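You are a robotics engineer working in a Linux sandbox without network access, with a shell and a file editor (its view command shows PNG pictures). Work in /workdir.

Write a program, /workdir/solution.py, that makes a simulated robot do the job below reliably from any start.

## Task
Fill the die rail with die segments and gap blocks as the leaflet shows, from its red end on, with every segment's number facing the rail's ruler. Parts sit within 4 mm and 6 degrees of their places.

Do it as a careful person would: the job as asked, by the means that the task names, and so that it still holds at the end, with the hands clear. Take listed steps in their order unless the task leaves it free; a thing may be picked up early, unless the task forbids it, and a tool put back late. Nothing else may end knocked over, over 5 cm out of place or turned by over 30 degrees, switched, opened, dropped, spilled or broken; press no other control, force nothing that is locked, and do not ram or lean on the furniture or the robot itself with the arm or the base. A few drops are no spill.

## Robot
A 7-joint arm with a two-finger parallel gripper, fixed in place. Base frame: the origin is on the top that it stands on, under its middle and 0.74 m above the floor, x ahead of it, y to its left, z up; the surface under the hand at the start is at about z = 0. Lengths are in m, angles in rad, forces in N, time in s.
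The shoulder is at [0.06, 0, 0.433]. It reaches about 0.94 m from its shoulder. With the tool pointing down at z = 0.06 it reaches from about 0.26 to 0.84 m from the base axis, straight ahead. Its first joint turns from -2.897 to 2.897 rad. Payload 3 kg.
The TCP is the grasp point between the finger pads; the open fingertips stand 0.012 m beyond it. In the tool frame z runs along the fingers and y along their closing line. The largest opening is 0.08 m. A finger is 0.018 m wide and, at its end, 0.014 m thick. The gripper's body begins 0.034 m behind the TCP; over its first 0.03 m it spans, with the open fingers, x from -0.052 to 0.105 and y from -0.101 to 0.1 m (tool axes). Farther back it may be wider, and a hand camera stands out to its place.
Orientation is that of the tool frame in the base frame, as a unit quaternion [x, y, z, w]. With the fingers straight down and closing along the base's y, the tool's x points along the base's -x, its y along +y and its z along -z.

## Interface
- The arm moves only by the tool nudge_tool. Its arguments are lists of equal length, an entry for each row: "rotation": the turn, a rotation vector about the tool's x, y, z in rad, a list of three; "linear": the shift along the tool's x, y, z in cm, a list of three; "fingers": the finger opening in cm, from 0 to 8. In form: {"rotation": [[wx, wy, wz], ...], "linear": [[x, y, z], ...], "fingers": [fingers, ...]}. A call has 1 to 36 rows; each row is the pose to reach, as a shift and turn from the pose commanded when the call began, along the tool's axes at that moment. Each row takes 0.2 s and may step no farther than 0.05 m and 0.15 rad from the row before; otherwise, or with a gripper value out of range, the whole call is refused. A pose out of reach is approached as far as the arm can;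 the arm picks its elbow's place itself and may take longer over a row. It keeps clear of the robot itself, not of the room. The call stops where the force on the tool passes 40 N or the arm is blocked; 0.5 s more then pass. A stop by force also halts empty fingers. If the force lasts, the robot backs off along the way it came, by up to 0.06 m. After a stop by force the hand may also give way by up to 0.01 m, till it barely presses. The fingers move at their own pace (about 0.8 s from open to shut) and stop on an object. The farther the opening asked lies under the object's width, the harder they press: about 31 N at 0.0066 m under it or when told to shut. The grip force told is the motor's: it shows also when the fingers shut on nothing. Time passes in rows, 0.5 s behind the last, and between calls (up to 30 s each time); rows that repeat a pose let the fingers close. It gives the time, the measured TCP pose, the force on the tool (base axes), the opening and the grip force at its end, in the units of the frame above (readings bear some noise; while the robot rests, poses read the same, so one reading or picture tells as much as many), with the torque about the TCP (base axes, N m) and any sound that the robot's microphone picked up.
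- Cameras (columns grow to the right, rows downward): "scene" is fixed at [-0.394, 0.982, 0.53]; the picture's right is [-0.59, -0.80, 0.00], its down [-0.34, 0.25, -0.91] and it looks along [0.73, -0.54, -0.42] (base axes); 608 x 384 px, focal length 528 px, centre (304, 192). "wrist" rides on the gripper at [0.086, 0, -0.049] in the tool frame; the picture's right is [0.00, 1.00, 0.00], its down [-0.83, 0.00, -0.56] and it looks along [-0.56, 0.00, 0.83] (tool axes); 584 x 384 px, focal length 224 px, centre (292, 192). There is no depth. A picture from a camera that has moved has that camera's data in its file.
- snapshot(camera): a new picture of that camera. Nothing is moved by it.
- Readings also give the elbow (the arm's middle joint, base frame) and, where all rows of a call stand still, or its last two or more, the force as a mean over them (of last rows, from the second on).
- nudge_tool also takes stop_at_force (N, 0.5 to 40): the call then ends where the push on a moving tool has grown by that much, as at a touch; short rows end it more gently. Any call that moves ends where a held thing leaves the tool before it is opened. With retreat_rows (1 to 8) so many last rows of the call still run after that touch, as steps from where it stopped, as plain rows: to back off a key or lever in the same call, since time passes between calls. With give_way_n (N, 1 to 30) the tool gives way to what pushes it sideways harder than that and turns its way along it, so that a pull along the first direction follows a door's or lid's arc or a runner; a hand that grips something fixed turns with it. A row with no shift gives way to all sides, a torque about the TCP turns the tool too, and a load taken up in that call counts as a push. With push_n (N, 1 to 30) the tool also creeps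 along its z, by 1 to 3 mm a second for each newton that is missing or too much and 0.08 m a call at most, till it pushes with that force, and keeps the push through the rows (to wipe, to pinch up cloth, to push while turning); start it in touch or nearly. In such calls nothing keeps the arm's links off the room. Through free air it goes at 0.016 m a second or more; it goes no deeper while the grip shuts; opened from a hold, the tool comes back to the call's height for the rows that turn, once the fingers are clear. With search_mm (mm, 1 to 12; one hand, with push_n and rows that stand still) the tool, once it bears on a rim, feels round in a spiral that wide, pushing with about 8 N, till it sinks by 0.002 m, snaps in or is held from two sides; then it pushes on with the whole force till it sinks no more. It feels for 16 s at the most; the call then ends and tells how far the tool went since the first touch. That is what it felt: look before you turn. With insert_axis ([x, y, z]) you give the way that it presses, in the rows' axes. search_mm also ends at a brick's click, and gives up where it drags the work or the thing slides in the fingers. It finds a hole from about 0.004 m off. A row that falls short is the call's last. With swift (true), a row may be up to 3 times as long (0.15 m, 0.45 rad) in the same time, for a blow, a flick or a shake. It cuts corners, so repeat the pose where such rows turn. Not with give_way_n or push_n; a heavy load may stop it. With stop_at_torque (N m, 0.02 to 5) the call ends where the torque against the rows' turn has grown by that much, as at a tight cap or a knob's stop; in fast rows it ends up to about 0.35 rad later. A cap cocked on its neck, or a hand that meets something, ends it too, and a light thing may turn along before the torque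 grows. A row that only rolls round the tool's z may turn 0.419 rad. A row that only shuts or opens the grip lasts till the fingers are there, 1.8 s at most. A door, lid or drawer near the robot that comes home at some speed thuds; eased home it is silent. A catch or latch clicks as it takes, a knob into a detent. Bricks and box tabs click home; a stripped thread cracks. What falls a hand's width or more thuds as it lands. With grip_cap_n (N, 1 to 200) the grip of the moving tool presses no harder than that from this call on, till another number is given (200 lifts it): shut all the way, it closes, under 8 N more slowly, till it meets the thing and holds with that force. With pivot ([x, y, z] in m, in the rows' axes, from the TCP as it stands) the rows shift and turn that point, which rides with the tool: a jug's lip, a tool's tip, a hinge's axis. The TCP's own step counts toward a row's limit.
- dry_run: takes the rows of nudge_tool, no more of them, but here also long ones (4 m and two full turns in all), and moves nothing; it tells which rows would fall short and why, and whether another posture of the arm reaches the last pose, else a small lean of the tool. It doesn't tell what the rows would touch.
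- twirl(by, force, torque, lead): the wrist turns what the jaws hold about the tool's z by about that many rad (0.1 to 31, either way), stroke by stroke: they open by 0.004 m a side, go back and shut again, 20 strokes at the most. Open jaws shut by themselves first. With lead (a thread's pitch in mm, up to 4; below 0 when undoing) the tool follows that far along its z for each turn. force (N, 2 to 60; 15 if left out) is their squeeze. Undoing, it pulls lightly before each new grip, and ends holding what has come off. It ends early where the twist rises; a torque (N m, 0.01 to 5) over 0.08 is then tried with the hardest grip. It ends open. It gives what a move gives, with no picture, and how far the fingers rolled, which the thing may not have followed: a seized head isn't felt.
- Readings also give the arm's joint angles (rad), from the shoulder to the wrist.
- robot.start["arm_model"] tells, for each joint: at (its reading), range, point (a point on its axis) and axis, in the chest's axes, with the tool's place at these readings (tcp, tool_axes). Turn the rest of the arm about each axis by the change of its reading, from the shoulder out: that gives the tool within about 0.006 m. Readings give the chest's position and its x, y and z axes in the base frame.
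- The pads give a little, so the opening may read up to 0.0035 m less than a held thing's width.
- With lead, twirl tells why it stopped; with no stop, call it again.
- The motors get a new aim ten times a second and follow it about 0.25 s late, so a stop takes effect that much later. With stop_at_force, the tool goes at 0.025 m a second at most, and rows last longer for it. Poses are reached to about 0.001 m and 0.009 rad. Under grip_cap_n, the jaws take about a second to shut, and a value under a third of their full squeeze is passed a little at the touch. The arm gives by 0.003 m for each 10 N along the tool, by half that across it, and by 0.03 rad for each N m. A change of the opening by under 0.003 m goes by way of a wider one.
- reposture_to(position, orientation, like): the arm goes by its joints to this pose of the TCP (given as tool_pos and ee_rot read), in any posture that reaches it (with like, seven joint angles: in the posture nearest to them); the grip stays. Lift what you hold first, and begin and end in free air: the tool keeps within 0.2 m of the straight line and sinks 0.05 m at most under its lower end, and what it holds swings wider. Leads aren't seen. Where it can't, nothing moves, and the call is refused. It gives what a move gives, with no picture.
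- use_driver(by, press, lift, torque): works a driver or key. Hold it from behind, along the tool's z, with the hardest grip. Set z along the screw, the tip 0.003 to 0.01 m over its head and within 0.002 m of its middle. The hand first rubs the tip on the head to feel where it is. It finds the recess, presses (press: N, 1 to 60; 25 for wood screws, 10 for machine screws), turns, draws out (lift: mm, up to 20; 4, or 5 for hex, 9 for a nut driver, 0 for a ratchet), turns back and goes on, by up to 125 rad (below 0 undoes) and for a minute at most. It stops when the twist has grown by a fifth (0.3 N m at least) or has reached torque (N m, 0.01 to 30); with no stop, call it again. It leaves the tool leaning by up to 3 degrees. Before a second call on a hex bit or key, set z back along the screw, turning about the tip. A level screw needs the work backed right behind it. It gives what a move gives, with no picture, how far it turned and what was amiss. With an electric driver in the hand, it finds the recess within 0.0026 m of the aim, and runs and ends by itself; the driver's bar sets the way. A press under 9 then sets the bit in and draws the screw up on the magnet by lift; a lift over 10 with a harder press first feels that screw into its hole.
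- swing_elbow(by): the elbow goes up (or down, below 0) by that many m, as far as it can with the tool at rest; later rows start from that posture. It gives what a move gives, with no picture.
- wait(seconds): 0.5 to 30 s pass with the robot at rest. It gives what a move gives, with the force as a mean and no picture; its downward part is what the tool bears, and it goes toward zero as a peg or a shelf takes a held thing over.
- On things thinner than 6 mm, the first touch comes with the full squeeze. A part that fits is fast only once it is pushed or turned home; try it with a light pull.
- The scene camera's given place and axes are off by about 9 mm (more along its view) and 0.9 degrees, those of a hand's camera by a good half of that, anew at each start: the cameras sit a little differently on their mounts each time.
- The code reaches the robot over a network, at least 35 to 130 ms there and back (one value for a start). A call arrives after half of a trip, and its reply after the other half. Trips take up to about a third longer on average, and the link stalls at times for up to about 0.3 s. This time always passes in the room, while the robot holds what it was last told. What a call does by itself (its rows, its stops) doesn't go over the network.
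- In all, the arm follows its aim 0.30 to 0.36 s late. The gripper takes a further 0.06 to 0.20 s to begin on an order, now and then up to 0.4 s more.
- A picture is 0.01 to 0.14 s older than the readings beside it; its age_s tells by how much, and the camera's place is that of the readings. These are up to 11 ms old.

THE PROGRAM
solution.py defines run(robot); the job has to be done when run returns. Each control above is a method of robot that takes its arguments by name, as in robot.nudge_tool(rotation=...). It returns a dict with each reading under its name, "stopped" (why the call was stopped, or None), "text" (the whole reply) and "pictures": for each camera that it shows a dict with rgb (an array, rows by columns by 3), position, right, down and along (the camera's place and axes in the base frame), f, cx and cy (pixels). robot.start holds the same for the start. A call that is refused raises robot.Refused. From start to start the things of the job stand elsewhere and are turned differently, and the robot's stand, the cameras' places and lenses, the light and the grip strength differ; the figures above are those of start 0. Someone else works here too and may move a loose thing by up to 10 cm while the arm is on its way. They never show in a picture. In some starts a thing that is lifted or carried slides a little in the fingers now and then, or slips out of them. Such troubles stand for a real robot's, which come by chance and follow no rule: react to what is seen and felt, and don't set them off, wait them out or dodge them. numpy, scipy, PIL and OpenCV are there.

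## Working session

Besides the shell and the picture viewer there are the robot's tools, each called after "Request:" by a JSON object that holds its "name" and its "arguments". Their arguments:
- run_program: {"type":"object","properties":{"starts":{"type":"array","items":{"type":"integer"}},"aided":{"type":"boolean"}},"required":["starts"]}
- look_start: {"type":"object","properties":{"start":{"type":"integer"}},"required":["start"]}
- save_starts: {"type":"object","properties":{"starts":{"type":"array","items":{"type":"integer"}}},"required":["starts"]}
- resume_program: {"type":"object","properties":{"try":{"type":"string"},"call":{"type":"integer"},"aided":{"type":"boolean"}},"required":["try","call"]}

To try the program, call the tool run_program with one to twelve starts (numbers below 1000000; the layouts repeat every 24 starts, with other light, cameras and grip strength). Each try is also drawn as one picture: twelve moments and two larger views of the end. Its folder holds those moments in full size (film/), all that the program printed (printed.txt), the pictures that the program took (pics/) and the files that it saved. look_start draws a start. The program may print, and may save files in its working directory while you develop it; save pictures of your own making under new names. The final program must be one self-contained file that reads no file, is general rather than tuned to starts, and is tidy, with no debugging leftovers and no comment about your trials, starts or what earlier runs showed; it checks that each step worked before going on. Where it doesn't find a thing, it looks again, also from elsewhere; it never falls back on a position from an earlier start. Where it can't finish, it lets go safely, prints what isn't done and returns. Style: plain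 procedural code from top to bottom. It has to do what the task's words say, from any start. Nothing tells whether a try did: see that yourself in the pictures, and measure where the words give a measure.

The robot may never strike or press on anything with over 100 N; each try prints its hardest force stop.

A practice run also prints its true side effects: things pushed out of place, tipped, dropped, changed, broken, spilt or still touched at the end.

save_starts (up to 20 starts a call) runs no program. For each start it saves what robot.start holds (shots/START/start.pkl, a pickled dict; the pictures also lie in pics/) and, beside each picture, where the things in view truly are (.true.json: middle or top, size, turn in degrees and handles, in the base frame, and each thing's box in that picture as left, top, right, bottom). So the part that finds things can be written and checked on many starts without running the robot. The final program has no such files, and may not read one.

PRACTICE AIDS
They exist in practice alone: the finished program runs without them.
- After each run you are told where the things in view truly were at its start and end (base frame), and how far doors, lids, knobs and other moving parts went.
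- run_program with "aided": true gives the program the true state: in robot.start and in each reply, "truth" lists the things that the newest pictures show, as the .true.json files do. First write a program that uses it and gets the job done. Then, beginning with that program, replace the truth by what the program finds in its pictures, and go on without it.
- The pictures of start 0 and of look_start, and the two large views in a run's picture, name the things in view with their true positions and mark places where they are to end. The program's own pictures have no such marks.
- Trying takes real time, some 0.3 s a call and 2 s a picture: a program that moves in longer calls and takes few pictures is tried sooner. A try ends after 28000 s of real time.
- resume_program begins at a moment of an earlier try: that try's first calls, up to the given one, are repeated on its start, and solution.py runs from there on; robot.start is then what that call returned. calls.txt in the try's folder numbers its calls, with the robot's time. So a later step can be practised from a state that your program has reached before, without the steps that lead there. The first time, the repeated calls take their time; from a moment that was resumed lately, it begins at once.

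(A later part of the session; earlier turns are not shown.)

```bash
cd /workdir && cat src/f_fixtures.py src/g_parts.py
```

```text
# ---------------------------------------------------------------- rail, racks and leaflet

CELL = 5.0
LEAFLET_TOP, PARTS_TOP = 275.0, 66.0
GREEN, WHITE, DARK, RED = range(4)
# How each fixture looks from above: a height, and patches (look, x0, x1, y0, y1) at that height.
RAIL_LOOK = 36, [(DARK, 10, 280, -15, 15), (RED, -17, -3, -15, 15), (GREEN, -20, 290, -75, -45),
                 (GREEN, -20, 290, 45, 75)]
RACK_LOOK = 21, [(WHITE, -200, -150, -25, 25), (WHITE, -150, 150, -25, 25), (WHITE, 150, 200, -25, 25),
                 (GREEN, -200, 200, 40, 60), (GREEN, -200, 200, -60, -40),
                 (GREEN, 205, 245, -40, 40), (GREEN, -245, -205, -40, 40)]
LEAFLET_LOOK = 10, [(WHITE, -205, -150, 5, 30), (WHITE, -150, 150, 5, 25), (WHITE, 150, 205, 5, 30),
                    (GREEN, -210, -70, -30, -5), (GREEN, -70, 70, -30, -5), (GREEN, 70, 210, -30, -5),
                    (GREEN, 220, 260, -5, 20), (GREEN, -260, -220, -5, 20), (WHITE, -130, 130, 70, 110)]


def table_map(views, middle, span, height):
    """How green, white, dark and red the table looks from above."""
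    steps = np.arange(-span, span + 1, CELL)
    points = middle * (1, 1, 0) + np.stack(np.meshgrid(steps, steps, [height]), -1)[:, :, 0]
    total, weights = np.zeros(points.shape[:2] + (4,)), np.zeros(points.shape[:2])
    for view in views:
        pixels, depth = project(view, points)
        bright, green, warm = np.moveaxis(tones_at(view, pixels), -1, 0)
        mat = (np.hypot(green, warm) < 0.1) & (bright < 0.6)
        red = (warm > 0.22) & (green < -0.45)
        looks = np.stack([mat, ~mat & (bright > 0.25), ~mat & ~red & (bright < 0.3), red], -1)
        seen = in_frame(view, pixels)
        seen[seen] = unhidden(view.at[:3, 3], points[seen], view.fingers)
        weight = seen * (300 / length(points - view.at[:3, 3])) ** 4
        total += looks * weight[..., None]
        weights += weight
    return ((total + 0.3e-4) / (weights[..., None] + 1e-4)).astype(np.float32)


def find_fixtures(views, middle, shape, pattern, count=1):
    """The fixtures of one shape that the pictures show round a point; count of them at most."""
    height, patches = pattern
    looks = table_map(views, middle, 680, height)
    size, found = len(looks), []
    for yaw in range(0, 360, 3):
        turn = cv2.getRotationMatrix2D((size // 2, size // 2), yaw, 1)
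        turned = cv2.split(cv2.warpAffine(looks, turn, (size, size)))
        score = np.zeros((size, size), np.float32)
        for look, x0, x1, y0, y1 in patches:
            mean = cv2.blur(turned[look], (int((x1 - x0) / CELL) | 1, int((y1 - y0) / CELL) | 1))
            shift = np.array([[1, 0, -(x0 + x1) / 2 / CELL], [0, 1, -(y0 + y1) / 2 / CELL]])
            score += np.log(cv2.warpAffine(mean, shift, (size, size)) + 0.03)
        for _ in range(count):
            _, best, _, cell = cv2.minMaxLoc(score)
            cv2.circle(score, cell, int(120 / CELL), -99, -1)
            at = flat(middle[0], middle[1], float(yaw)) @ flat(*(np.array(cell) - size // 2) * CELL, 0.0)
            found.append((np.exp(best / len(patches)), at))
    poses = []
    for score, at in sorted(found, key=lambda entry: -entry[0]):
        if score > 0.78 and all(length(at[:3, 3] - other[:3, 3]) > 300 for other in poses):
            poses.append(at)
            print('found', round(score, 2))  # DEV
    return [SimpleNamespace(shape=shape, at=at) for at in poses[:count]]


def find_rail(world):
    """Look over the table from high up, beginning where the room's camera looks, till the rail is found."""
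    scene = world.robot.start["pictures"]["scene"]
    eye, along = np.array(scene["position"]) * 1000, np.array(scene["along"])
    middle = eye + along * (100 - eye[2]) / along[2]
    glide(world, raised(world.tool, max(370 - world.tool[2, 3], 0)), 30)
    for offsets, radius in (((15, -25), 440), ((-65, 0, 50), 380), ((40, 0, -40, -90), 560)):
        for outward in bearing(heading(middle - SHOULDER) + np.array(offsets)):
            spot = SHOULDER * (1, 1, 0) + radius * outward + 360 * Z
            joints, effort = postures(world.arm, frame(spot, np.cross(Z, outward), -Z - 0.3 * outward)[None])
            if np.isfinite(effort[0]) and travel(world, joints[0]):
                take_picture(world)
        for rail in find_fixtures(world.views, middle, RAIL, RAIL_LOOK):
            return rail
    raise RuntimeError("the rail can't be found")


def bench(world, lengthwise, crosswise, height=20.0):
    """A grid of points laid out from the middle of the rail."""
    grid = combinations(RAIL_ROOM / 2 + np.asarray(lengthwise), crosswise, height)
    return place(world.rail.at, np.column_stack(grid))


def set_walls(world):
    """Keep the arm off its stand, the leaflet and all that lies behind the leaflet."""
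    back = place(inverse(world.rail.at) @ world.leaflet.at, 193 * Y[None])[0, 1]
    world.walls = joined([STAND, solids([world.leaflet], 5),
                          moved(world.rail.at, boxes((-2000, 2000, back, back + 200, 0, 2000)))])


def fit_fixtures(world, reaches):
    fit_edges(world, world.fixtures, world.views, solids(world.fixtures, -0.6), reaches, calibrate=True)
    set_walls(world)


def survey(world):
    """Find and measure the rail, the leaflet and the racks, and calibrate the camera on them."""
    world.rail = find_rail(world)
    for count, crosswise in ((2, [130]), (3, [200]), (5, [50, 280])):
        cover(world, bench(world, np.linspace(-420, 420, 5), crosswise), 400, count)
        middle = bench(world, 0, 150)[0]
        leaflets = find_fixtures(world.views, middle, LEAFLET, LEAFLET_LOOK)
        world.racks = find_fixtures(world.views, middle, RACK, RACK_LOOK, 2)
        if leaflets and len(world.racks) == 2:
            world.leaflet, world.fixtures = leaflets[0], [world.rail] + leaflets + world.racks
            fit_fixtures(world, (12, 12, 10, 10, 8, 8, 6, 6, 4, 4, 3, 3, 2))
            if min(edge_support(thing, world.views, solids(world.fixtures, -0.6)) for thing in world.fixtures) > 0.62:
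                break
    else:
        raise RuntimeError("the leaflet or a rack can't be found")
    world.floor = PARTS_TOP
    cover(world, bench(world, (-130, 0, 130), 0, RAIL_TOP), 170, 2)
    fit_fixtures(world, (4, 3, 3, 2, 2, 1.5, 1.5, 1.5))


# ---------------------------------------------------------------- loose parts

# Tones against the mat's, each as a mean and a spread.
MAT_TONE = (-0.2, 0, 0), (0.3, 0.022, 0.016)
STEEL_TONE = (0.05, -0.24, 0.065), (0.45, 0.03, 0.025)
MIRROR_TONE = (-0.45, -0.085, 0.03), (0.28, 0.045, 0.02)
RACK_TONE = (0.9, -0.22, 0.07), (0.22, 0.02, 0.02)
RAIL_TONE = (-0.2, -0.28, 0.03), (0.35, 0.022, 0.02)
SHADE_TONE = (-1.4, -0.05, 0), (0.4, 0.08, 0.05)
TOP_LIGHT = 0.85
PATCH, CLOSE, FAINT = 70, 170.0, 1.6
BENCH_LENGTH, BENCH_WIDTH = np.arange(-546, 547, 6.0), np.arange(-252, 403, 6.0)


def likeness(tones, mean, spread):
    offsets = (tones - np.float32(mean)) / np.float32(spread)
    return np.exp(-0.5 * np.einsum("...i,...i", offsets, offsets)) / np.float32(np.prod(spread))


def paint_likeness(tones, kind, light):
    """How like a kind's paint the tones are, be it pure or blurred with the steel round it."""
    paint, grey = np.array(KINDS[kind][1]) + light * X, np.array(STEEL_TONE[0])
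    hue = 0.03 + 0.1 * length((paint - grey)[1:])
    pale = paint + (0, 0.4, 0.4) * (grey - paint)
    return 300 * hue ** 2 * (2 * likeness(tones, paint, (0.3, hue, hue)) + likeness(tones, pale, (0.3, hue, hue)))


def evidence(world, view, pixels, known):
    """How much better than the bare bench a part explains a table of pixels.

    There is a layer for a part's sides and one for its top: first for steel, then for each
    paint. With them comes the depth from which on the known things hide the rest."""
    eye, tones = view.at[:3, 3], tones_at(view, pixels)
    rays = np.insert((pixels - view.centre) / view.focal, 2, 1, -1) @ view.at[:3, :3].T
    groups = [layer(0), solids(world.racks, 1), solids([world.rail], 1),
              joined([STAND, view.fingers, solids(known + [world.leaflet], 2), moved(world.rail.at, RED_END)])]
    depths = np.array([np.min([ray_hits(eye, rays, *box) for box in zip(*group)], 0) for group in groups])
    behind, depth = depths.argmin(0), np.minimum(depths.min(0), 1e4)
    mat, steel, mirror, rack = (likeness(tones, *tone) for tone in (MAT_TONE, STEEL_TONE, MIRROR_TONE, RACK_TONE))
    on_rack = rack + steel * np.where(eye[2] + depth * rays[..., 2] > 21.9, 0.1, 1)
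    on_rail = likeness(tones, *RAIL_TONE) + likeness(tones, *SHADE_TONE) + steel
    bare = mat + np.choose(behind, [0.1 * mirror, on_rack + 0.3 * mirror, on_rail + 0.3 * mirror, 0])
    layers = [(steel + mirror + mat) / 2, steel + 0.2 * rack]
    layers += [paint_likeness(tones, kind, light) + 0.01 * steel for kind in KINDS for light in (0, TOP_LIGHT)]
    usable = (behind < 3) & in_frame(view, pixels, 0)
    return np.float32((np.log((np.array(layers) + 10) / (bare + 10)) - 0.3) * usable), depth


def patch_of(world, view, spot, known):
    """The evidence and the run of the edges in the piece of a picture round a spot."""
    middle, depth = project(view, spot)
    pitch = max(view.focal / depth, 0.7)
    steps = np.arange(-PATCH, PATCH + 1) * pitch
    pixels = middle + np.stack(np.meshgrid(steps, steps), -1)
    layers, depths = evidence(world, view, pixels, known)
    down, right = np.gradient(np.log(sample(view.rgb, pixels) + 20), axis=(0, 1))
    slope = right + 1j * down
    run = -(slope ** 2).mean(-1) / ((np.abs(slope) ** 2).mean(-1) + 1e-3) * (layers[0] != 0)
    lens = np.diag([view.focal / pitch, view.focal / pitch, 1])
    lens[:2, 2] = (view.centre - middle) / pitch + PATCH + 0.5
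    return SimpleNamespace(eye=view.at[:3, 3], lens=lens @ inverse(view.at)[:3], weight=min(200 / depth, 1.3),
                           layers=layers.reshape(len(layers), -1), run=run.ravel(), depths=depths.ravel())


def cells_of(patch, ats, points):
    """Where a part's points fall in a patch, as cells and as complex numbers, and which are in sight."""
    lenses = np.float32(patch.lens @ ats).swapaxes(0, 1)
    across, down, depth = lenses @ np.float32(np.insert(points, 3, 1, 1).T)
    across, down = np.clip(across / depth, 0, 2 * PATCH), np.clip(down / depth, 0, 2 * PATCH)
    cells = down.astype(np.int32) * (2 * PATCH + 1) + across.astype(np.int32)
    return cells, across + 1j * down, depth < patch.depths[cells] + 4


def match(kind, ats, patches, count):
    """The evidence for a part at each of the poses, from so many points of its skin and its rim."""
    shape = part_shape(kind)
    facing, rim = np.float32(shape.facing[:count]), shape.rim[:count]
    layer_of = shape.painted[:count] * (2 + 2 * list(KINDS).index(kind)) + (ats[:, 2, :3] @ facing.T > 0.5)
    total = np.zeros(len(ats))
    for patch in patches:
        toward = np.float32(np.einsum("nij,ni->nj", ats[:, :3, :3], unit(patch.eye - middle_of(ats))))
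        side = (toward @ np.float32(SIDES.T)).argmax(1)
        cells, _, seen = cells_of(patch, ats, shape.skin[:count])
        area = np.maximum(toward @ facing.T, 0) * (seen & shape.skin_seen[side, :count])
        colours = (area * patch.layers[layer_of, cells]).mean(1) * len(shape.skin) * SKIN_PATCH
        cells, where, seen = cells_of(patch, ats, rim[:, 0])
        way = np.conj(cells_of(patch, ats, rim[:, 0] + rim[:, 1])[1] - where)
        along = (way * way * patch.run[cells]).real / (np.abs(way) + 1e-6) - 0.1 * np.abs(way)
        lines = (along * (seen & shape.rim_seen[side, :count])).mean(1) * len(shape.rim) * RIM_PITCH
        total += patch.weight * (colours + 15 * lines)
    return total / sum(patch.weight for patch in patches) / 1000


def middle_of(at):
    """The middle of a part's body."""
    return place(at, 22 * Z[None])[..., 0, :]


def resting_poses(world, kind, spot):
    """Groups of poses in which a part may rest near a spot: on the mat, on a fixture or in its groove."""
    yaw, dx, dy = combinations(np.arange(0, 360, 20.0), (-8, 0, 8), (-8, 0, 8))
    levels, slotted = [0], []
    for fixture, top in [(world.rail, RAIL_TOP)] + [(rack, RACK_TOP) for rack in world.racks]:
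        if clearance(flat(*spot[:2], 0.0, top)[None, None], np.zeros(3), solids([fixture]))[0] < 8:
            along, turn = combinations(np.arange(-16, 17, 4.0), (0.0, 180))
            slotted.append(fixture.at @ flat(place(inverse(fixture.at), spot[None])[0, 0] + along, 0, turn, top - TANG))
            levels.append(top)
    return slotted + [flat(spot[0] + dx, spot[1] + dy, yaw, level) @ rest
                      for level in levels for rest in part_shape(kind).rests]


def improved(parts, patches, steps, count):
    """The parts after shifts and turns on the table that raise their evidence, the best first."""
    moves = np.concatenate([np.zeros((1, 3)), np.eye(3), -np.eye(3)]) * (1, 1, 2)
    better = []
    for kind in dict.fromkeys(part.kind for part in parts):
        ats = np.array([part.at for part in parts if part.kind == kind])
        for step in steps:
            middles = pose(middle_of(ats))[:, None]
            tried = middles @ flat(*(moves * step).T) @ inverse(middles) @ ats[:, None]
            scores = match(kind, tried.reshape(-1, 4, 4), patches, count).reshape(len(ats), -1)
            ats = tried[np.arange(len(ats)), scores.argmax(1)]
        better += [new_part(kind, at, score) for at, score in zip(ats, scores.max(1))]
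    return sorted(better, key=lambda part: -part.score)


def new_part(kind, at, score=0.0):
    return SimpleNamespace(kind=kind, shape=part_shape(kind), at=at, score=score, moves=0, views=[])


def guesses(world, spot, patches):
    """Parts that may lie at a spot, the likeliest first."""
    parts = []
    for kind in KINDS:
        for ats in resting_poses(world, kind, spot):
            scores = match(kind, ats, patches, 50)
            parts += [new_part(kind, ats[index], scores[index]) for index in np.argsort(-scores)[:4]]
    parts = improved(sorted(parts, key=lambda part: -part.score)[:130], patches, (4, 3, 2), 120)[:20]
    parts += [new_part(kind, part.at @ turn) for part in parts[:2] for kind in KINDS
              for turn in pose(turn=[0 * Z, 180 * Z]) if (kind == "gap") == (part.kind == "gap")]
    return improved(improved(parts, patches, (3, 2, 1.5), 250)[:14], patches, (1.2, 0.8, 0.6), 700)


def unexplained(world, views, points):
    """How strongly the pictures show an unknown part over each point of a grid on the bench."""
    points = points[:, None] + np.outer((14, 29, 41), Z)
    total, weights = np.zeros((2,) + points.shape[:2])
    for view in views:
        pixels, depth = project(view, points)
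        seen = in_frame(view, pixels).all(1) & (unit(view.at[:3, 3] - points[:, 1])[:, 2] > 0.45)
        if seen.any():
            layers, limit = evidence(world, view, pixels[seen], world.parts)
            weight = (depth[seen] < limit) * np.minimum(300 / depth[seen], 1.3) ** 2
            total[seen] += np.clip(layers[1:].max(0), -3, 3) * weight
            weights[seen] += weight
    return total / (weights + 0.3)


def rivals(one, other):
    """Whether two guesses differ in kind or in which way round the part lies."""
    turns = flat(0, 0, np.array([0.0, 180] if one.kind == "gap" else [0.0]))
    return one.kind != other.kind or length(turn_of(inverse(one.at) @ other.at @ turns)).min() > 35


def others_than(world, part):
    return [other for other in world.parts if other is not part]


def nearest_views(world, spot, since, count):
    return sorted(views_of(world, spot, 450, since), key=lambda view: length(view.at[:3, 3] - spot))[:count]


def measure(world, part, views):
    """Fit a part's place on the table to the edges in the pictures."""
    obstacles = joined([scenery(world), solids(others_than(world, part) + [part], -0.6)])
    fit_edges(world, [part], views, obstacles, (2.5, 2, 2, 1.5, 1.5), (1, 1, 0, 0, 0, 2))


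def identify(world, spot, since):
    """Look at a spot from more and more sides till it is plain what lies there; None if nothing does."""
    views, part = views_of(world, spot, 1.35 * CLOSE, since)[:4], None
    for _ in range(5):
        if len(views) >= 2:
            part, *rest = guesses(world, spot, [patch_of(world, view, spot, world.parts) for view in views])
            print('  guess', len(views), part.kind, round(part.score, 1), [(o.kind, round(o.score, 1)) for o in rest if rivals(part, o)][:1], place(inverse(world.rail.at), middle_of(part.at)[None])[0].round(), round(part.at[2, 2], 1))  # DEV
            if part.score < FAINT:
                return None
            if all(other.score < 0.88 * part.score for other in rest if rivals(part, other)) or len(views) >= 5:
                break
            spot = middle_of(part.at)
        if not any(look_at(world, spot, CLOSE * factor, views) for factor in (1, 1.3, 1.7, 2.3)):
            break
        views.append(world.views[-1])
    if part:
        part.views = views
        measure(world, part, views)
    return part


def find_parts(world, since, lengthwise, crosswise, least):
    """Identify all that the pictures from a given one on show on a stretch of the bench, and that isn't known."""
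    grid = bench(world, lengthwise, crosswise, 0)
    plate = STAND[0][:1], STAND[1][:1] * (1, 1, 10)
    open_ground = clearance(pose(grid)[:, None], np.zeros(3), joined([plate, solids([world.leaflet])])) > 0
    strength, stale = np.zeros((len(grid), 3), np.float32), open_ground
    while True:
        strength[stale] = unexplained(world, world.views[since:], grid[stale])
        smooth = cv2.blur(strength.reshape(len(lengthwise), len(crosswise), 3), (3, 3)).max(-1).ravel() * open_ground
        if smooth.max() < least:
            return
        spot = grid[smooth.argmax()]
        peak = (length(grid - spot) < 20) & (smooth > 0.9 * smooth.max())
        print('spot', round(smooth.max(), 1), place(inverse(world.rail.at), spot[None])[0].round())  # DEV
        part = identify(world, grid[peak].mean(0) + 25 * Z, since)
        if part:
            world.parts.append(part)
        open_ground = open_ground & (length(grid - spot) > (10 if part else 35))
        stale = open_ground & (length(grid - spot) < 130)


def find_parts_near(world, since, point, least):
    lengthwise, crosswise = place(inverse(world.rail.at), point[None])[0, :2] - (RAIL_ROOM / 2, 0)
    find_parts(world, since, BENCH_LENGTH[np.abs(BENCH_LENGTH - lengthwise) < 120],
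               BENCH_WIDTH[np.abs(BENCH_WIDTH - crosswise) < 120], least)


def take_stock(world, since):
    """Forget the loose parts and find them anew."""
    world.parts = []
    cover(world, bench(world, np.linspace(-440, 440, 5), (-120, 60, 240)), 330, 2, since)
    find_parts(world, since, BENCH_LENGTH, BENCH_WIDTH, 0.95)


def confirm(world, part, view):
    """Whether a new picture shows a part where it is thought to be; if so, it is measured again."""
    spot = middle_of(part.at)
    patches = [patch_of(world, view, spot, others_than(world, part))]
    same = improved([part], patches, (1.5, 1, 0.7, 0.5), 700)[0]
    best = guesses(world, spot, patches)[0]
    print('  confirm', part.kind, round(same.score, 1), best.kind, round(best.score, 1), 'shift', length(middle_of(same.at) - spot).round(1))  # DEV
    if same.score < max(FAINT, 0.85 * best.score) or length(middle_of(same.at) - spot) > 3:
        return False
    part.views = part.views + [view]
    measure(world, part, part.views)
    return True


def look_again(world, part, since):
    """Forget a part, and see what there is round the place where it was."""
    spot = middle_of(part.at) * (1, 1, 0) + 25 * Z
    world.parts = others_than(world, part)
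    cover(world, spot[None], 1.3 * CLOSE, 2, since)
    find_parts_near(world, since, spot, 0.95)


def read_leaflet(world):
    """The kinds of part that the leaflet's steps show, in their order."""
    board, order = world.leaflet.at @ BOARD, []
    inks = (np.array([tone for _, tone in KINDS.values()]) - (0.55, -0.22, 0.07)) * (1, 0.75, 0.75)
    spots = np.concatenate([np.column_stack(combinations((-1.5, 0, 1.5), (-2, 0, 2), 0)),
                            np.column_stack(combinations((-24, -20, 22, 26), (8, 12), 0))])
    for row, column in (divmod(panel, 4) for panel in range(1, 12)):
        if RAIL_ROOM - sum(KINDS[kind][0] for kind in order) < 15:
            break
        points = place(board, spots + (-152.5 + 100.5 * column, 227.5 - 88 * row, 0))
        for distance in (230, 270, 320, None):
            sharpness = [unit(view.at[:3, 3] - points[4]) @ board[:3, 2] / project(view, points[4])[1]
                         * (in_frame(view, project(view, points)[0]) & unhidden(view.at[:3, 3], points, view.fingers)).all()
                         for view in world.views]
            if max(sharpness) > 1 / 350 or not distance:
                break
            look_at(world, points[4], distance, facing=board[:3, 2], slant=0)
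        view = world.views[np.argmax(sharpness)]
        tones = tones_at(view, project(view, points)[0][None])[0]
        misses = length((np.median(tones[:9], 0) - np.median(tones[9:], 0) - inks) * (0.4, 1, 1))
        print('  ink', list(KINDS)[misses.argmin()], np.sort(misses)[:2].round(2))  # DEV
        if misses.min() > 0.25:
            raise RuntimeError(f"step {len(order) + 2} of the leaflet can't be read")
        order.append(list(KINDS)[misses.argmin()])
    return order
```

```bash
cd /workdir && cat src/i_plan.py src/j_work.py; cat dev/shim.py dev/lib.py dev/mk.sh
```

```text
# ---------------------------------------------------------------- planning

PAD_POINTS = np.column_stack(combinations(np.arange(-7.5, 8, 3), 0, np.arange(-9.0, 11, 2.75)))
SLACKS = np.array([7.0, 14, 28])
LEAD = 4.0


def things_round(world, part):
    return joined([world.walls, solids([world.rail] + world.racks + others_than(world, part))])


def obstacles_to(world, part):
    return joined([things_round(world, part), layer(0)])


def grips_on(part, skews):
    """Ways to grip a part as it lies.

    Gives the tool's poses, the part's poses in the shut hand, the widths and the costs."""
    flip, skew, tilt, aside, height = combinations((0.0, 180), skews, np.arange(-60, 61, 10.0),
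                                                   (0.0, -3, 3, -7, 7, -12, 12, -18, 18), np.arange(-2, 19, 2.0))
    groups = []
    for axis, (middle, half) in enumerate(zip(*part.shape.jaws)):
        across = part.at[:3, axis]
        if abs(across[2]) < 0.35:
            level = frame((part.at @ middle)[:3, 3], across, across * across[2] - Z)
            centred = level @ flat(0, 0, flip) @ pose(np.column_stack([aside, 0 * aside, -height]))
            leaning = pose(turn=np.outer(tilt, Y))
            holds = inverse(centred @ leaning) @ part.at
            touching = (np.abs(place(inverse(holds @ middle), PAD_POINTS)) < half).all(-1)
            share = touching.mean(1)
            centre = touching @ PAD_POINTS / np.maximum(touching.sum(1), 1)[:, None]
            lever = (place(holds, part.shape.weight_at[None])[:, 0] - centre) * (1, 0, 0.4)
            cost = (4 * np.maximum(0.8 - share, 0) + length(lever) * part.shape.half / 200
                    + (tilt / 50) ** 2 + np.abs(skew) / 8 + (axis == 2))
            columns = centred @ flat(0, 0, skew) @ leaning, holds, 2 * half[axis] + 0 * cost, cost
            groups.append([column[share > 0.27] for column in columns])
    return joined(groups)


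def tightness(room):
    """What it costs to have little room; infinite where there is too little."""
    return np.where(room > 1.5, 0.3 * np.maximum(4.5 - room, 0), np.inf)


def way_out(world, tool, joints, opening, load, obstacles):
    """A posture above all parts from which a straight move leads to a low pose; None if there is none."""
    for way in (Z, unit(Z - tool[:3, 2]), -tool[:3, 2]):
        path = pose(np.outer(np.arange(0, 250, 5), way)) @ tool
        path = path[:np.argmax(hand_room(path, opening, layer(PARTS_TOP), load) > 11) + 1]
        hand, held = hand_room(path, opening, obstacles), clearance(path[:, None] @ load[0], load[1], obstacles)
        if hand.min() > 1.4 and held.min() > min(held[0], 1.5) - 0.5:
            postures_on_it, found = solve_joints(world.arm, path, np.tile(joints, (len(path), 1)), 10, 0)
            if found.all() and arm_room(world.arm, postures_on_it, obstacles).min() > 3:
                return postures_on_it[-1]
    return None


def slot_pose(world, start, kind):
    """Where a part sits in the rail if it begins so far from the red end."""
    return world.rail.at @ pose((start + KINDS[kind][0] / 2, 0, RAIL_TOP - TANG))


def free_spots(world, obstacles):
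    """Spots on the mat with room all round, at an easy reach and near the rail."""
    spots = bench(world, np.arange(-400, 401, 25), np.arange(-230, 231, 23), 30)
    room = clearance(pose(spots)[:, None], np.array([0, 0, 25]), obstacles, 85)
    cost = (np.abs(length(spots[:, :2]) - 480) / 150 + length(spots - bench(world, 0, 0)) / 300
            + (85 - room) / 15)
    chosen = []
    for spot in spots[np.argsort(cost)]:
        if len(chosen) < 4 and all(length(spot - other) > 60 for other in chosen):
            chosen.append(spot)
    return np.array(chosen)


def rail_landings(world, part, slot):
    """Poses from which a part settles into its slot: on it, or a little higher and leaning away from the arm."""
    away = np.sign((slot[:3, 3] - SHOULDER) @ slot[:3, 1])
    return [SimpleNamespace(ats=(slot @ pose((0, 0, drop + 3), -away * lean * X) @ flat(0, 0, turn, -3))[None],
                            cost=drop / 6 + lean / 8, slot=slot, drop=drop)
            for drop, lean in ((0, 0), (4, 0), (7, 0), (5, 7), (6, 11), (6, 15))
            for turn in ((0.0, 180.0) if part.kind == "gap" else (0.0,))]


def mat_landings(world, part):
    """Groups of poses on free spots of the mat: upright, or lying so that the part can be stood up next."""
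    things = things_round(world, part)
    spots = free_spots(world, things)
    index, yaw = combinations(np.arange(len(spots)), np.arange(-150, 181, 30.0))
    level = flat(*spots[index, :2].T, heading(world.rail.at[:3, 0]) + yaw)
    groups = []
    for rest, cost in zip(part.shape.rests, (2.5, 7, 7, 8, 8)):
        ats, upright = level @ rest, rest[2, 2] > 0.9
        crest = ats[:, :3, 2]
        tools = frame(middle_of(ats), ats[:, :3, 1] if upright else np.cross(crest, Z), -Z - 0.58 * crest)
        groups.append(SimpleNamespace(ats=ats, cost=cost + 3 * part.moves, slot=None, drop=0, next=tools,
                                      bother=index / 8 + np.abs(yaw) / 300 * upright))
    return groups


def landing_costs(landing, holds, widths, obstacles):
    """What each hold costs where the part is let go, as far as that is the same for all of the group."""
    tools = landing.ats[0] @ inverse(holds)
    cost = (np.degrees(np.arccos(np.clip(-tools[:, 2, 2], -1, 1))) / 60) ** 2 + landing.cost
    cost[tools[:, 2, 2] > -0.3] = np.inf
    checks = [(0 * X, SLACKS[0], layer(0))]
    if landing.slot is not None:
        cost[np.abs(holds[:, 1, 1]) < 0.9] = np.inf
        checks = [(0 * X, -1, obstacles), (0 * X, SLACKS[0], obstacles), (LEAD * landing.slot[:3, 0], -1, obstacles)]
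    room = np.full(len(holds), 6.0)
    for shift, slack, things in checks:
        left = np.isfinite(cost) & (room > 0)
        room[left] = np.minimum(room[left], hand_room(pose(shift) @ tools[left], widths[left] + slack, things, enough=6))
    return cost + tightness(room)


def plan_landing(world, part, landing, hold, width):
    """The pose of a group at which the arm best lets go of a part; None if it can at none."""
    things, tools = things_round(world, part), landing.ats @ inverse(hold)
    joints, cost = postures(world.arm, tools)
    if landing.slot is None:
        room = np.minimum(hand_room(tools, width + SLACKS[1], things), hand_room(landing.next, WIDEST, things))
        cost += tightness(room - 6) + postures(world.arm, landing.next)[1] + landing.bother
    for best in np.argsort(cost)[:min(3, np.isfinite(cost).sum())]:
        above = way_out(world, tools[best], joints[best], width + SLACKS[0], moved(hold, part.shape.solid),
                        joined([things, layer(0)]))
        if above is not None:
            return SimpleNamespace(at=landing.ats[best], above=above, slot=landing.slot, drop=landing.drop, cost=cost[best])
    return None


def usable_grips(world, part, skews):
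    """The grips on a part that have room and are within the arm's reach."""
    tools, holds, widths, cost = grips_on(part, skews)
    around = joined([obstacles_to(world, part), solids([part])])
    openings = np.minimum(widths + SLACKS[:, None], WIDEST)
    rooms = np.array([hand_room(tools, opening, around, enough=6) for opening in openings])
    cost = cost + tightness(rooms.max(0))
    kept = np.argsort(cost)
    kept = kept[np.isfinite(cost[kept]) & in_reach(tools[kept])]
    _, firsts, turns = np.unique(tools[kept, :3, 1:3].round(3).reshape(-1, 6), True, True, axis=0)
    joints, effort = postures(world.arm, tools[kept[firsts]])
    return SimpleNamespace(tools=tools[kept], holds=holds[kept], widths=widths[kept], turns=turns, joints=joints[turns],
                           openings=openings[rooms.argmax(0)[kept], kept], costs=cost[kept] + effort[turns])


def plan_pick(world, part, slot):
    """The best grip from which a part can go into its slot, or else to a better place; None if there is none."""
    obstacles, best = obstacles_to(world, part), SimpleNamespace(cost=np.inf)
    groups = ([] if slot is None else rail_landings(world, part, slot)) + mat_landings(world, part)
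    for skews, good_enough in (((0.0,), 6), ((-12.0, 12, -25, 25), 0)):
        grips = usable_grips(world, part, skews)
        for landing in groups:
            left = np.nonzero(grips.costs + landing.cost < best.cost)[0]
            totals = np.full(len(grips.costs), np.inf)
            totals[left] = grips.costs[left] + landing_costs(landing, grips.holds[left], grips.widths[left], obstacles)
            order = np.argsort(totals)
            for index in order[np.sort(np.unique(grips.turns[order], True)[1])][:8]:
                if totals[index] < best.cost - 0.3:
                    tool, hold, width = grips.tools[index], grips.holds[index], grips.widths[index]
                    load = moved(inverse(tool) @ part.at, part.shape.solid)
                    above = way_out(world, tool, grips.joints[index], grips.openings[index], load, obstacles)
                    end = above is not None and plan_landing(world, part, landing, hold, width)
                    if end and totals[index] + end.cost < best.cost:
                        best = SimpleNamespace(cost=totals[index] + end.cost, grip=inverse(part.at) @ tool, hold=hold,
                                               width=width, opening=grips.openings[index], above=above, landing=end)
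        if best.cost < good_enough:
            break
    return best if np.isfinite(best.cost) else None


# ---------------------------------------------------------------- handling

def still_holding(world):
    return world.gap > world.width - 6


def pick(world, part, plan):
    """Grip a part and lift it; true if it is in the hand, else the parts there are looked at again."""
    set_fingers(world, plan.opening)
    if not travel(world, plan.above):
        return False
    above, since, known = world.tool, len(world.views), len(world.parts)
    if not confirm(world, part, take_picture(world)):
        look_again(world, part, since)
        return False
    find_parts_near(world, since, middle_of(part.at), 2.2)
    if len(world.parts) > known or len(world.views) > since + 1:
        return False
    tool = part.at @ plan.grip
    world.width = plan.width
    if glide(world, tool, 5, stop_at_force=8):
        if length(world.tool[:3, 3] - tool[:3, 3]) > 0.7:
            glide(world, tool, 5, stop_at_force=8)
        print('  at grip', (inverse(tool) @ world.tool)[:3, 3].round(1), turn_of(inverse(tool) @ world.tool).round(1), world.force)  # DEV
        world.hold = inverse(world.tool) @ tool @ plan.hold
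        set_fingers(world, 0)
        print('  gripped', round(world.gap, 1), plan.width, world.force)  # DEV
        if still_holding(world) and world.gap < plan.width + 2.5:
            world.held = part
            glide(world, above, 10)
            print('  lifted', round(world.gap, 1), world.force)  # DEV
            if still_holding(world):
                return True
    let_go(world, plan.opening, above)
    look_again(world, part, len(world.views))
    return False


def let_go(world, opening, above):
    world.held = None
    set_fingers(world, opening)
    glide(world, above, 10)


def check_hold(world):
    """Measure how the part sits in the fingers."""
    part, view = world.held, take_picture(world)
    part.at = world.tool @ world.hold
    fit_edges(world, [part], [view], solids([part], -0.6), (8, 6, 5, 4, 3, 2, 2, 1.5), (3, 0, 3, 0, 3, 0), world.tool)
    change = inverse(world.tool) @ part.at @ inverse(world.hold)
    print('  in hand', change[:3, 3].round(1), turn_of(change).round(1), round(edge_support(part, [view], solids([part], -0.6)), 2))  # DEV
    world.hold = inverse(world.tool) @ part.at


def short_of(world, at):
    """How far the part in the hand is above a pose."""
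    return (world.tool @ world.hold)[2, 3] - at[2, 3]


def lower_into_rail(world, landing, spare):
    """Lower the part in the hand into the groove and slide it toward the red end; true if it went in."""
    along, across = landing.slot[:3, 0], landing.slot[:3, 1]
    lead, offsets, above = min(LEAD, spare / 2), [0, 1.2, -1.2, 2.4, -2.4], world.tool
    for _ in range(5):
        at = pose(lead * along + offsets[0] * across + 0.6 * Z) @ landing.at
        tool = at @ inverse(world.hold)
        start = pose(at[:3, 3] - landing.at[:3, 3]) @ tool_at(world.arm, landing.above)
        glide(world, start)
        glide(world, start)
        glide(world, tool, 3, stop_at_force=5)
        short = short_of(world, at)
        print('  lowered', round(lead, 1), offsets[0], (inverse(at) @ world.tool @ world.hold)[:3, 3].round(1), world.force)  # DEV
        if not still_holding(world):
            return False
        if short < 2.5:
            touched = not glide(world, pose(-(lead + 2.5) * along) @ tool, 0.6, stop_at_force=4)
            print('  slid', touched, (inverse(landing.at) @ world.tool @ world.hold)[:3, 3].round(1), world.force)  # DEV
            return True
        if short + landing.drop > 28.5:
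            lead += 0.8
        elif short + landing.drop > 15:
            lead -= 0.8
        else:
            offsets.pop(0)
    glide(world, above)
    return False


def lower_onto_mat(world, landing):
    """Set the part in the hand down; true if it came down all the way."""
    tool = landing.at @ inverse(world.hold)
    glide(world, raised(tool, 8), 5, stop_at_force=6)
    glide(world, raised(tool, -1.0), 1.2, stop_at_force=3)
    print('  set down', (inverse(landing.at) @ world.tool @ world.hold)[:3, 3].round(1), world.force)  # DEV
    return short_of(world, landing.at) < 4


def best_landing(world, part, slot):
    """Where the part in the hand is best let go, as it sits in the fingers now; None if nowhere."""
    obstacles, best = obstacles_to(world, part), None
    for group in ([] if slot is None else rail_landings(world, part, slot)) + mat_landings(world, part):
        cost = landing_costs(group, world.hold[None], np.array([world.width]), obstacles)[0]
        if cost < (best.cost if best else np.inf):
            landing = plan_landing(world, part, group, world.hold, world.width)
            if landing and (best is None or landing.cost + cost < best.cost):
                best = SimpleNamespace(**{**vars(landing), "cost": landing.cost + cost})
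    return best


def put(world, part, landing, slot, spare):
    """Take the part in the hand to its slot or to a free spot, let it go there and see how it lies."""
    for _ in range(4):
        if not travel(world, landing.above) and not still_holding(world):
            break
        check_hold(world)
        landing = best_landing(world, part, slot) or landing
        above = tool_at(world.arm, landing.above)
        if length(above[:3, 3] - world.tool[:3, 3]) > 25 or length(turn_of(inverse(above) @ world.tool)) > 15:
            continue
        glide(world, above)
        if lower_onto_mat(world, landing) if landing.slot is None else lower_into_rail(world, landing, spare):
            part.at = landing.at if landing.slot is None else settled(landing)
            part.views, part.moves = [], part.moves + 1
            let_go(world, min(world.width + SLACKS[0], WIDEST), above)
            since = len(world.views)
            if not confirm(world, part, take_picture(world)):
                look_again(world, part, since)
            return
        if not still_holding(world):
            break
    part.at = world.tool @ world.hold
    let_go(world, WIDEST, raised(world.tool, 20))
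    look_again(world, part, len(world.views))


def settled(landing):
    """The pose that a part takes in its slot."""
    return landing.slot @ flat(0, 0, 0.0 if landing.at[:3, 0] @ landing.slot[:3, 0] > 0 else 180.0)


def sits_in(part, kind, slot):
    """Whether a part is of the kind and sits in the slot, with its number to the ruler."""
    offset = (inverse(slot) @ part.at)[:3, 3]
    turns = flat(0, 0, np.array([0.0, 180] if kind == "gap" else [0.0]))
    return (part.kind == kind and (np.abs(offset) < (3.2, 2.5, 2.5)).all()
            and length(turn_of(inverse(slot) @ part.at @ turns)).min() < 6)


def fill_rail(world, order):
    starts = np.cumsum([0] + [KINDS[kind][0] for kind in order])
    slots = [slot_pose(world, start, kind) for start, kind in zip(starts, order)]
    for _ in range(45):
        seated = [next((part for part in world.parts if sits_in(part, kind, slot)), None) for kind, slot in zip(order, slots)]
        if None not in seated:
            return
        index = seated.index(None)
        loose = [part for part in world.parts if part.kind == order[index] and all(part is not other for other in seated)]
        if not loose:
            take_stock(world, len(world.views))
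            continue
        plans = [(plan_pick(world, part, slots[index]), part) for part in loose]
        plans = [entry for entry in plans if entry[0]]
        if not plans:
            raise RuntimeError(f"the {order[index]} part can't be gripped")
        plan, part = min(plans, key=lambda entry: entry[0].cost - 2 * entry[1].moves)
        print(index, part.kind, 'XYZ'[np.abs(plan.hold[1, :3]).argmax()], 'tilt %.0f' % np.degrees(np.arccos(-(part.at @ plan.grip)[2, 2])), plan.grip[:3, 3].round(), 'op', plan.opening, 'rail' if plan.landing.slot is not None else 'mat', plan.landing.drop, 'cost %.1f' % plan.cost, 'call', len(world.robot.log))  # DEV
        if pick(world, part, plan):
            put(world, part, plan.landing, slots[index], RAIL_ROOM - starts[index + 1])
    raise RuntimeError("too many tries")


def run(robot):
    world = SimpleNamespace(robot=robot, arm=arm_from(robot.start), held=None, opening=WIDEST, mount=np.eye(4),
                            views=[], mat=MAT, walls=STAND, floor=LEAFLET_TOP, fixtures=[], parts=[])
    note(world, robot.start)
    world.camera = inverse(world.tool) @ view_from(world, robot.start["pictures"]["wrist"]).given
    survey(world)
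    print('survey', len(world.views), world.mount[:3, 3].round(1), turn_of(world.mount).round(2))  # DEV
    order = read_leaflet(world)
    take_stock(world, 0)
    print('stock', len(world.views), [part.kind for part in world.parts])  # DEV
    fill_rail(world, order)
    print('done', len(world.views))  # DEV


# ---- development shim (not part of the final program)
import pickle as _pk, time as _time, traceback as _tb
class _Rec:
    def __init__(s, robot):
        s._r = robot; s.start = robot.start; s.Refused = robot.Refused; s.log = [('start', {}, robot.start)]
    def __getattr__(s, name):
        f = getattr(s._r, name)
        def call(**k):
            try: r = f(**k)
            except s.Refused as e:
                s.log.append((name, k, e.args)); raise
            s.log.append((name, k, r)); return r
        return call
_run = run
def run(robot):
    rec = _Rec(robot); t = _time.time(); c = _time.process_time()
    import sys as _sys; _out = _sys.stdout; _sys.stdout = open('out.txt', 'w')
    try: _run(rec)
    except Exception: print(_tb.format_exc())
    finally:
        _sys.stdout.close(); _sys.stdout = _out; print(''.join(open('out.txt').readlines()[-2:]).strip()[-300:])
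        _pk.dump(rec.log, open('log.pkl', 'wb'))
        print('real %.0f s, cpu %.0f s' % (_time.time() - t, _time.process_time() - c))
import pickle,glob,json,sys,time,os
import numpy as np
np.set_printoptions(precision=2,suppress=True,linewidth=170)
def source(upto='z'):
    return ''.join(open(f).read() for f in sorted(glob.glob('/workdir/src/*.py')) if os.path.basename(f)[0]<=upto)
def load_src(g,upto='z'):
    open('/tmp/_sol%d.py'%os.getpid(),'w').write(source(upto))
    exec(compile(source(upto),'/tmp/_sol%d.py'%os.getpid(),'exec'),g)
def log_of(run): return pickle.load(open(f'/workdir/runs/{run}/log.pkl','rb'))
def pics_of(log): return [r['pictures'][k['camera']] for n,k,r in log if n=='snapshot']
def truth_of(log):
    th={}
    for n,k,r in log:
        if isinstance(r,dict):
            for t in r.get('truth') or []: th[t['name'],tuple(np.round(t['centre'],2))]=t
    return list(th.values())
WIDE={int(d.split('start')[1])%24:d.split('/')[-1] for p in('011','012','013') for d in glob.glob(f'/workdir/runs/{p}_*')}
#!/bin/bash
cd /workdir; cat src/*.py "$@" > solution.py; python -m py_compile solution.py
```

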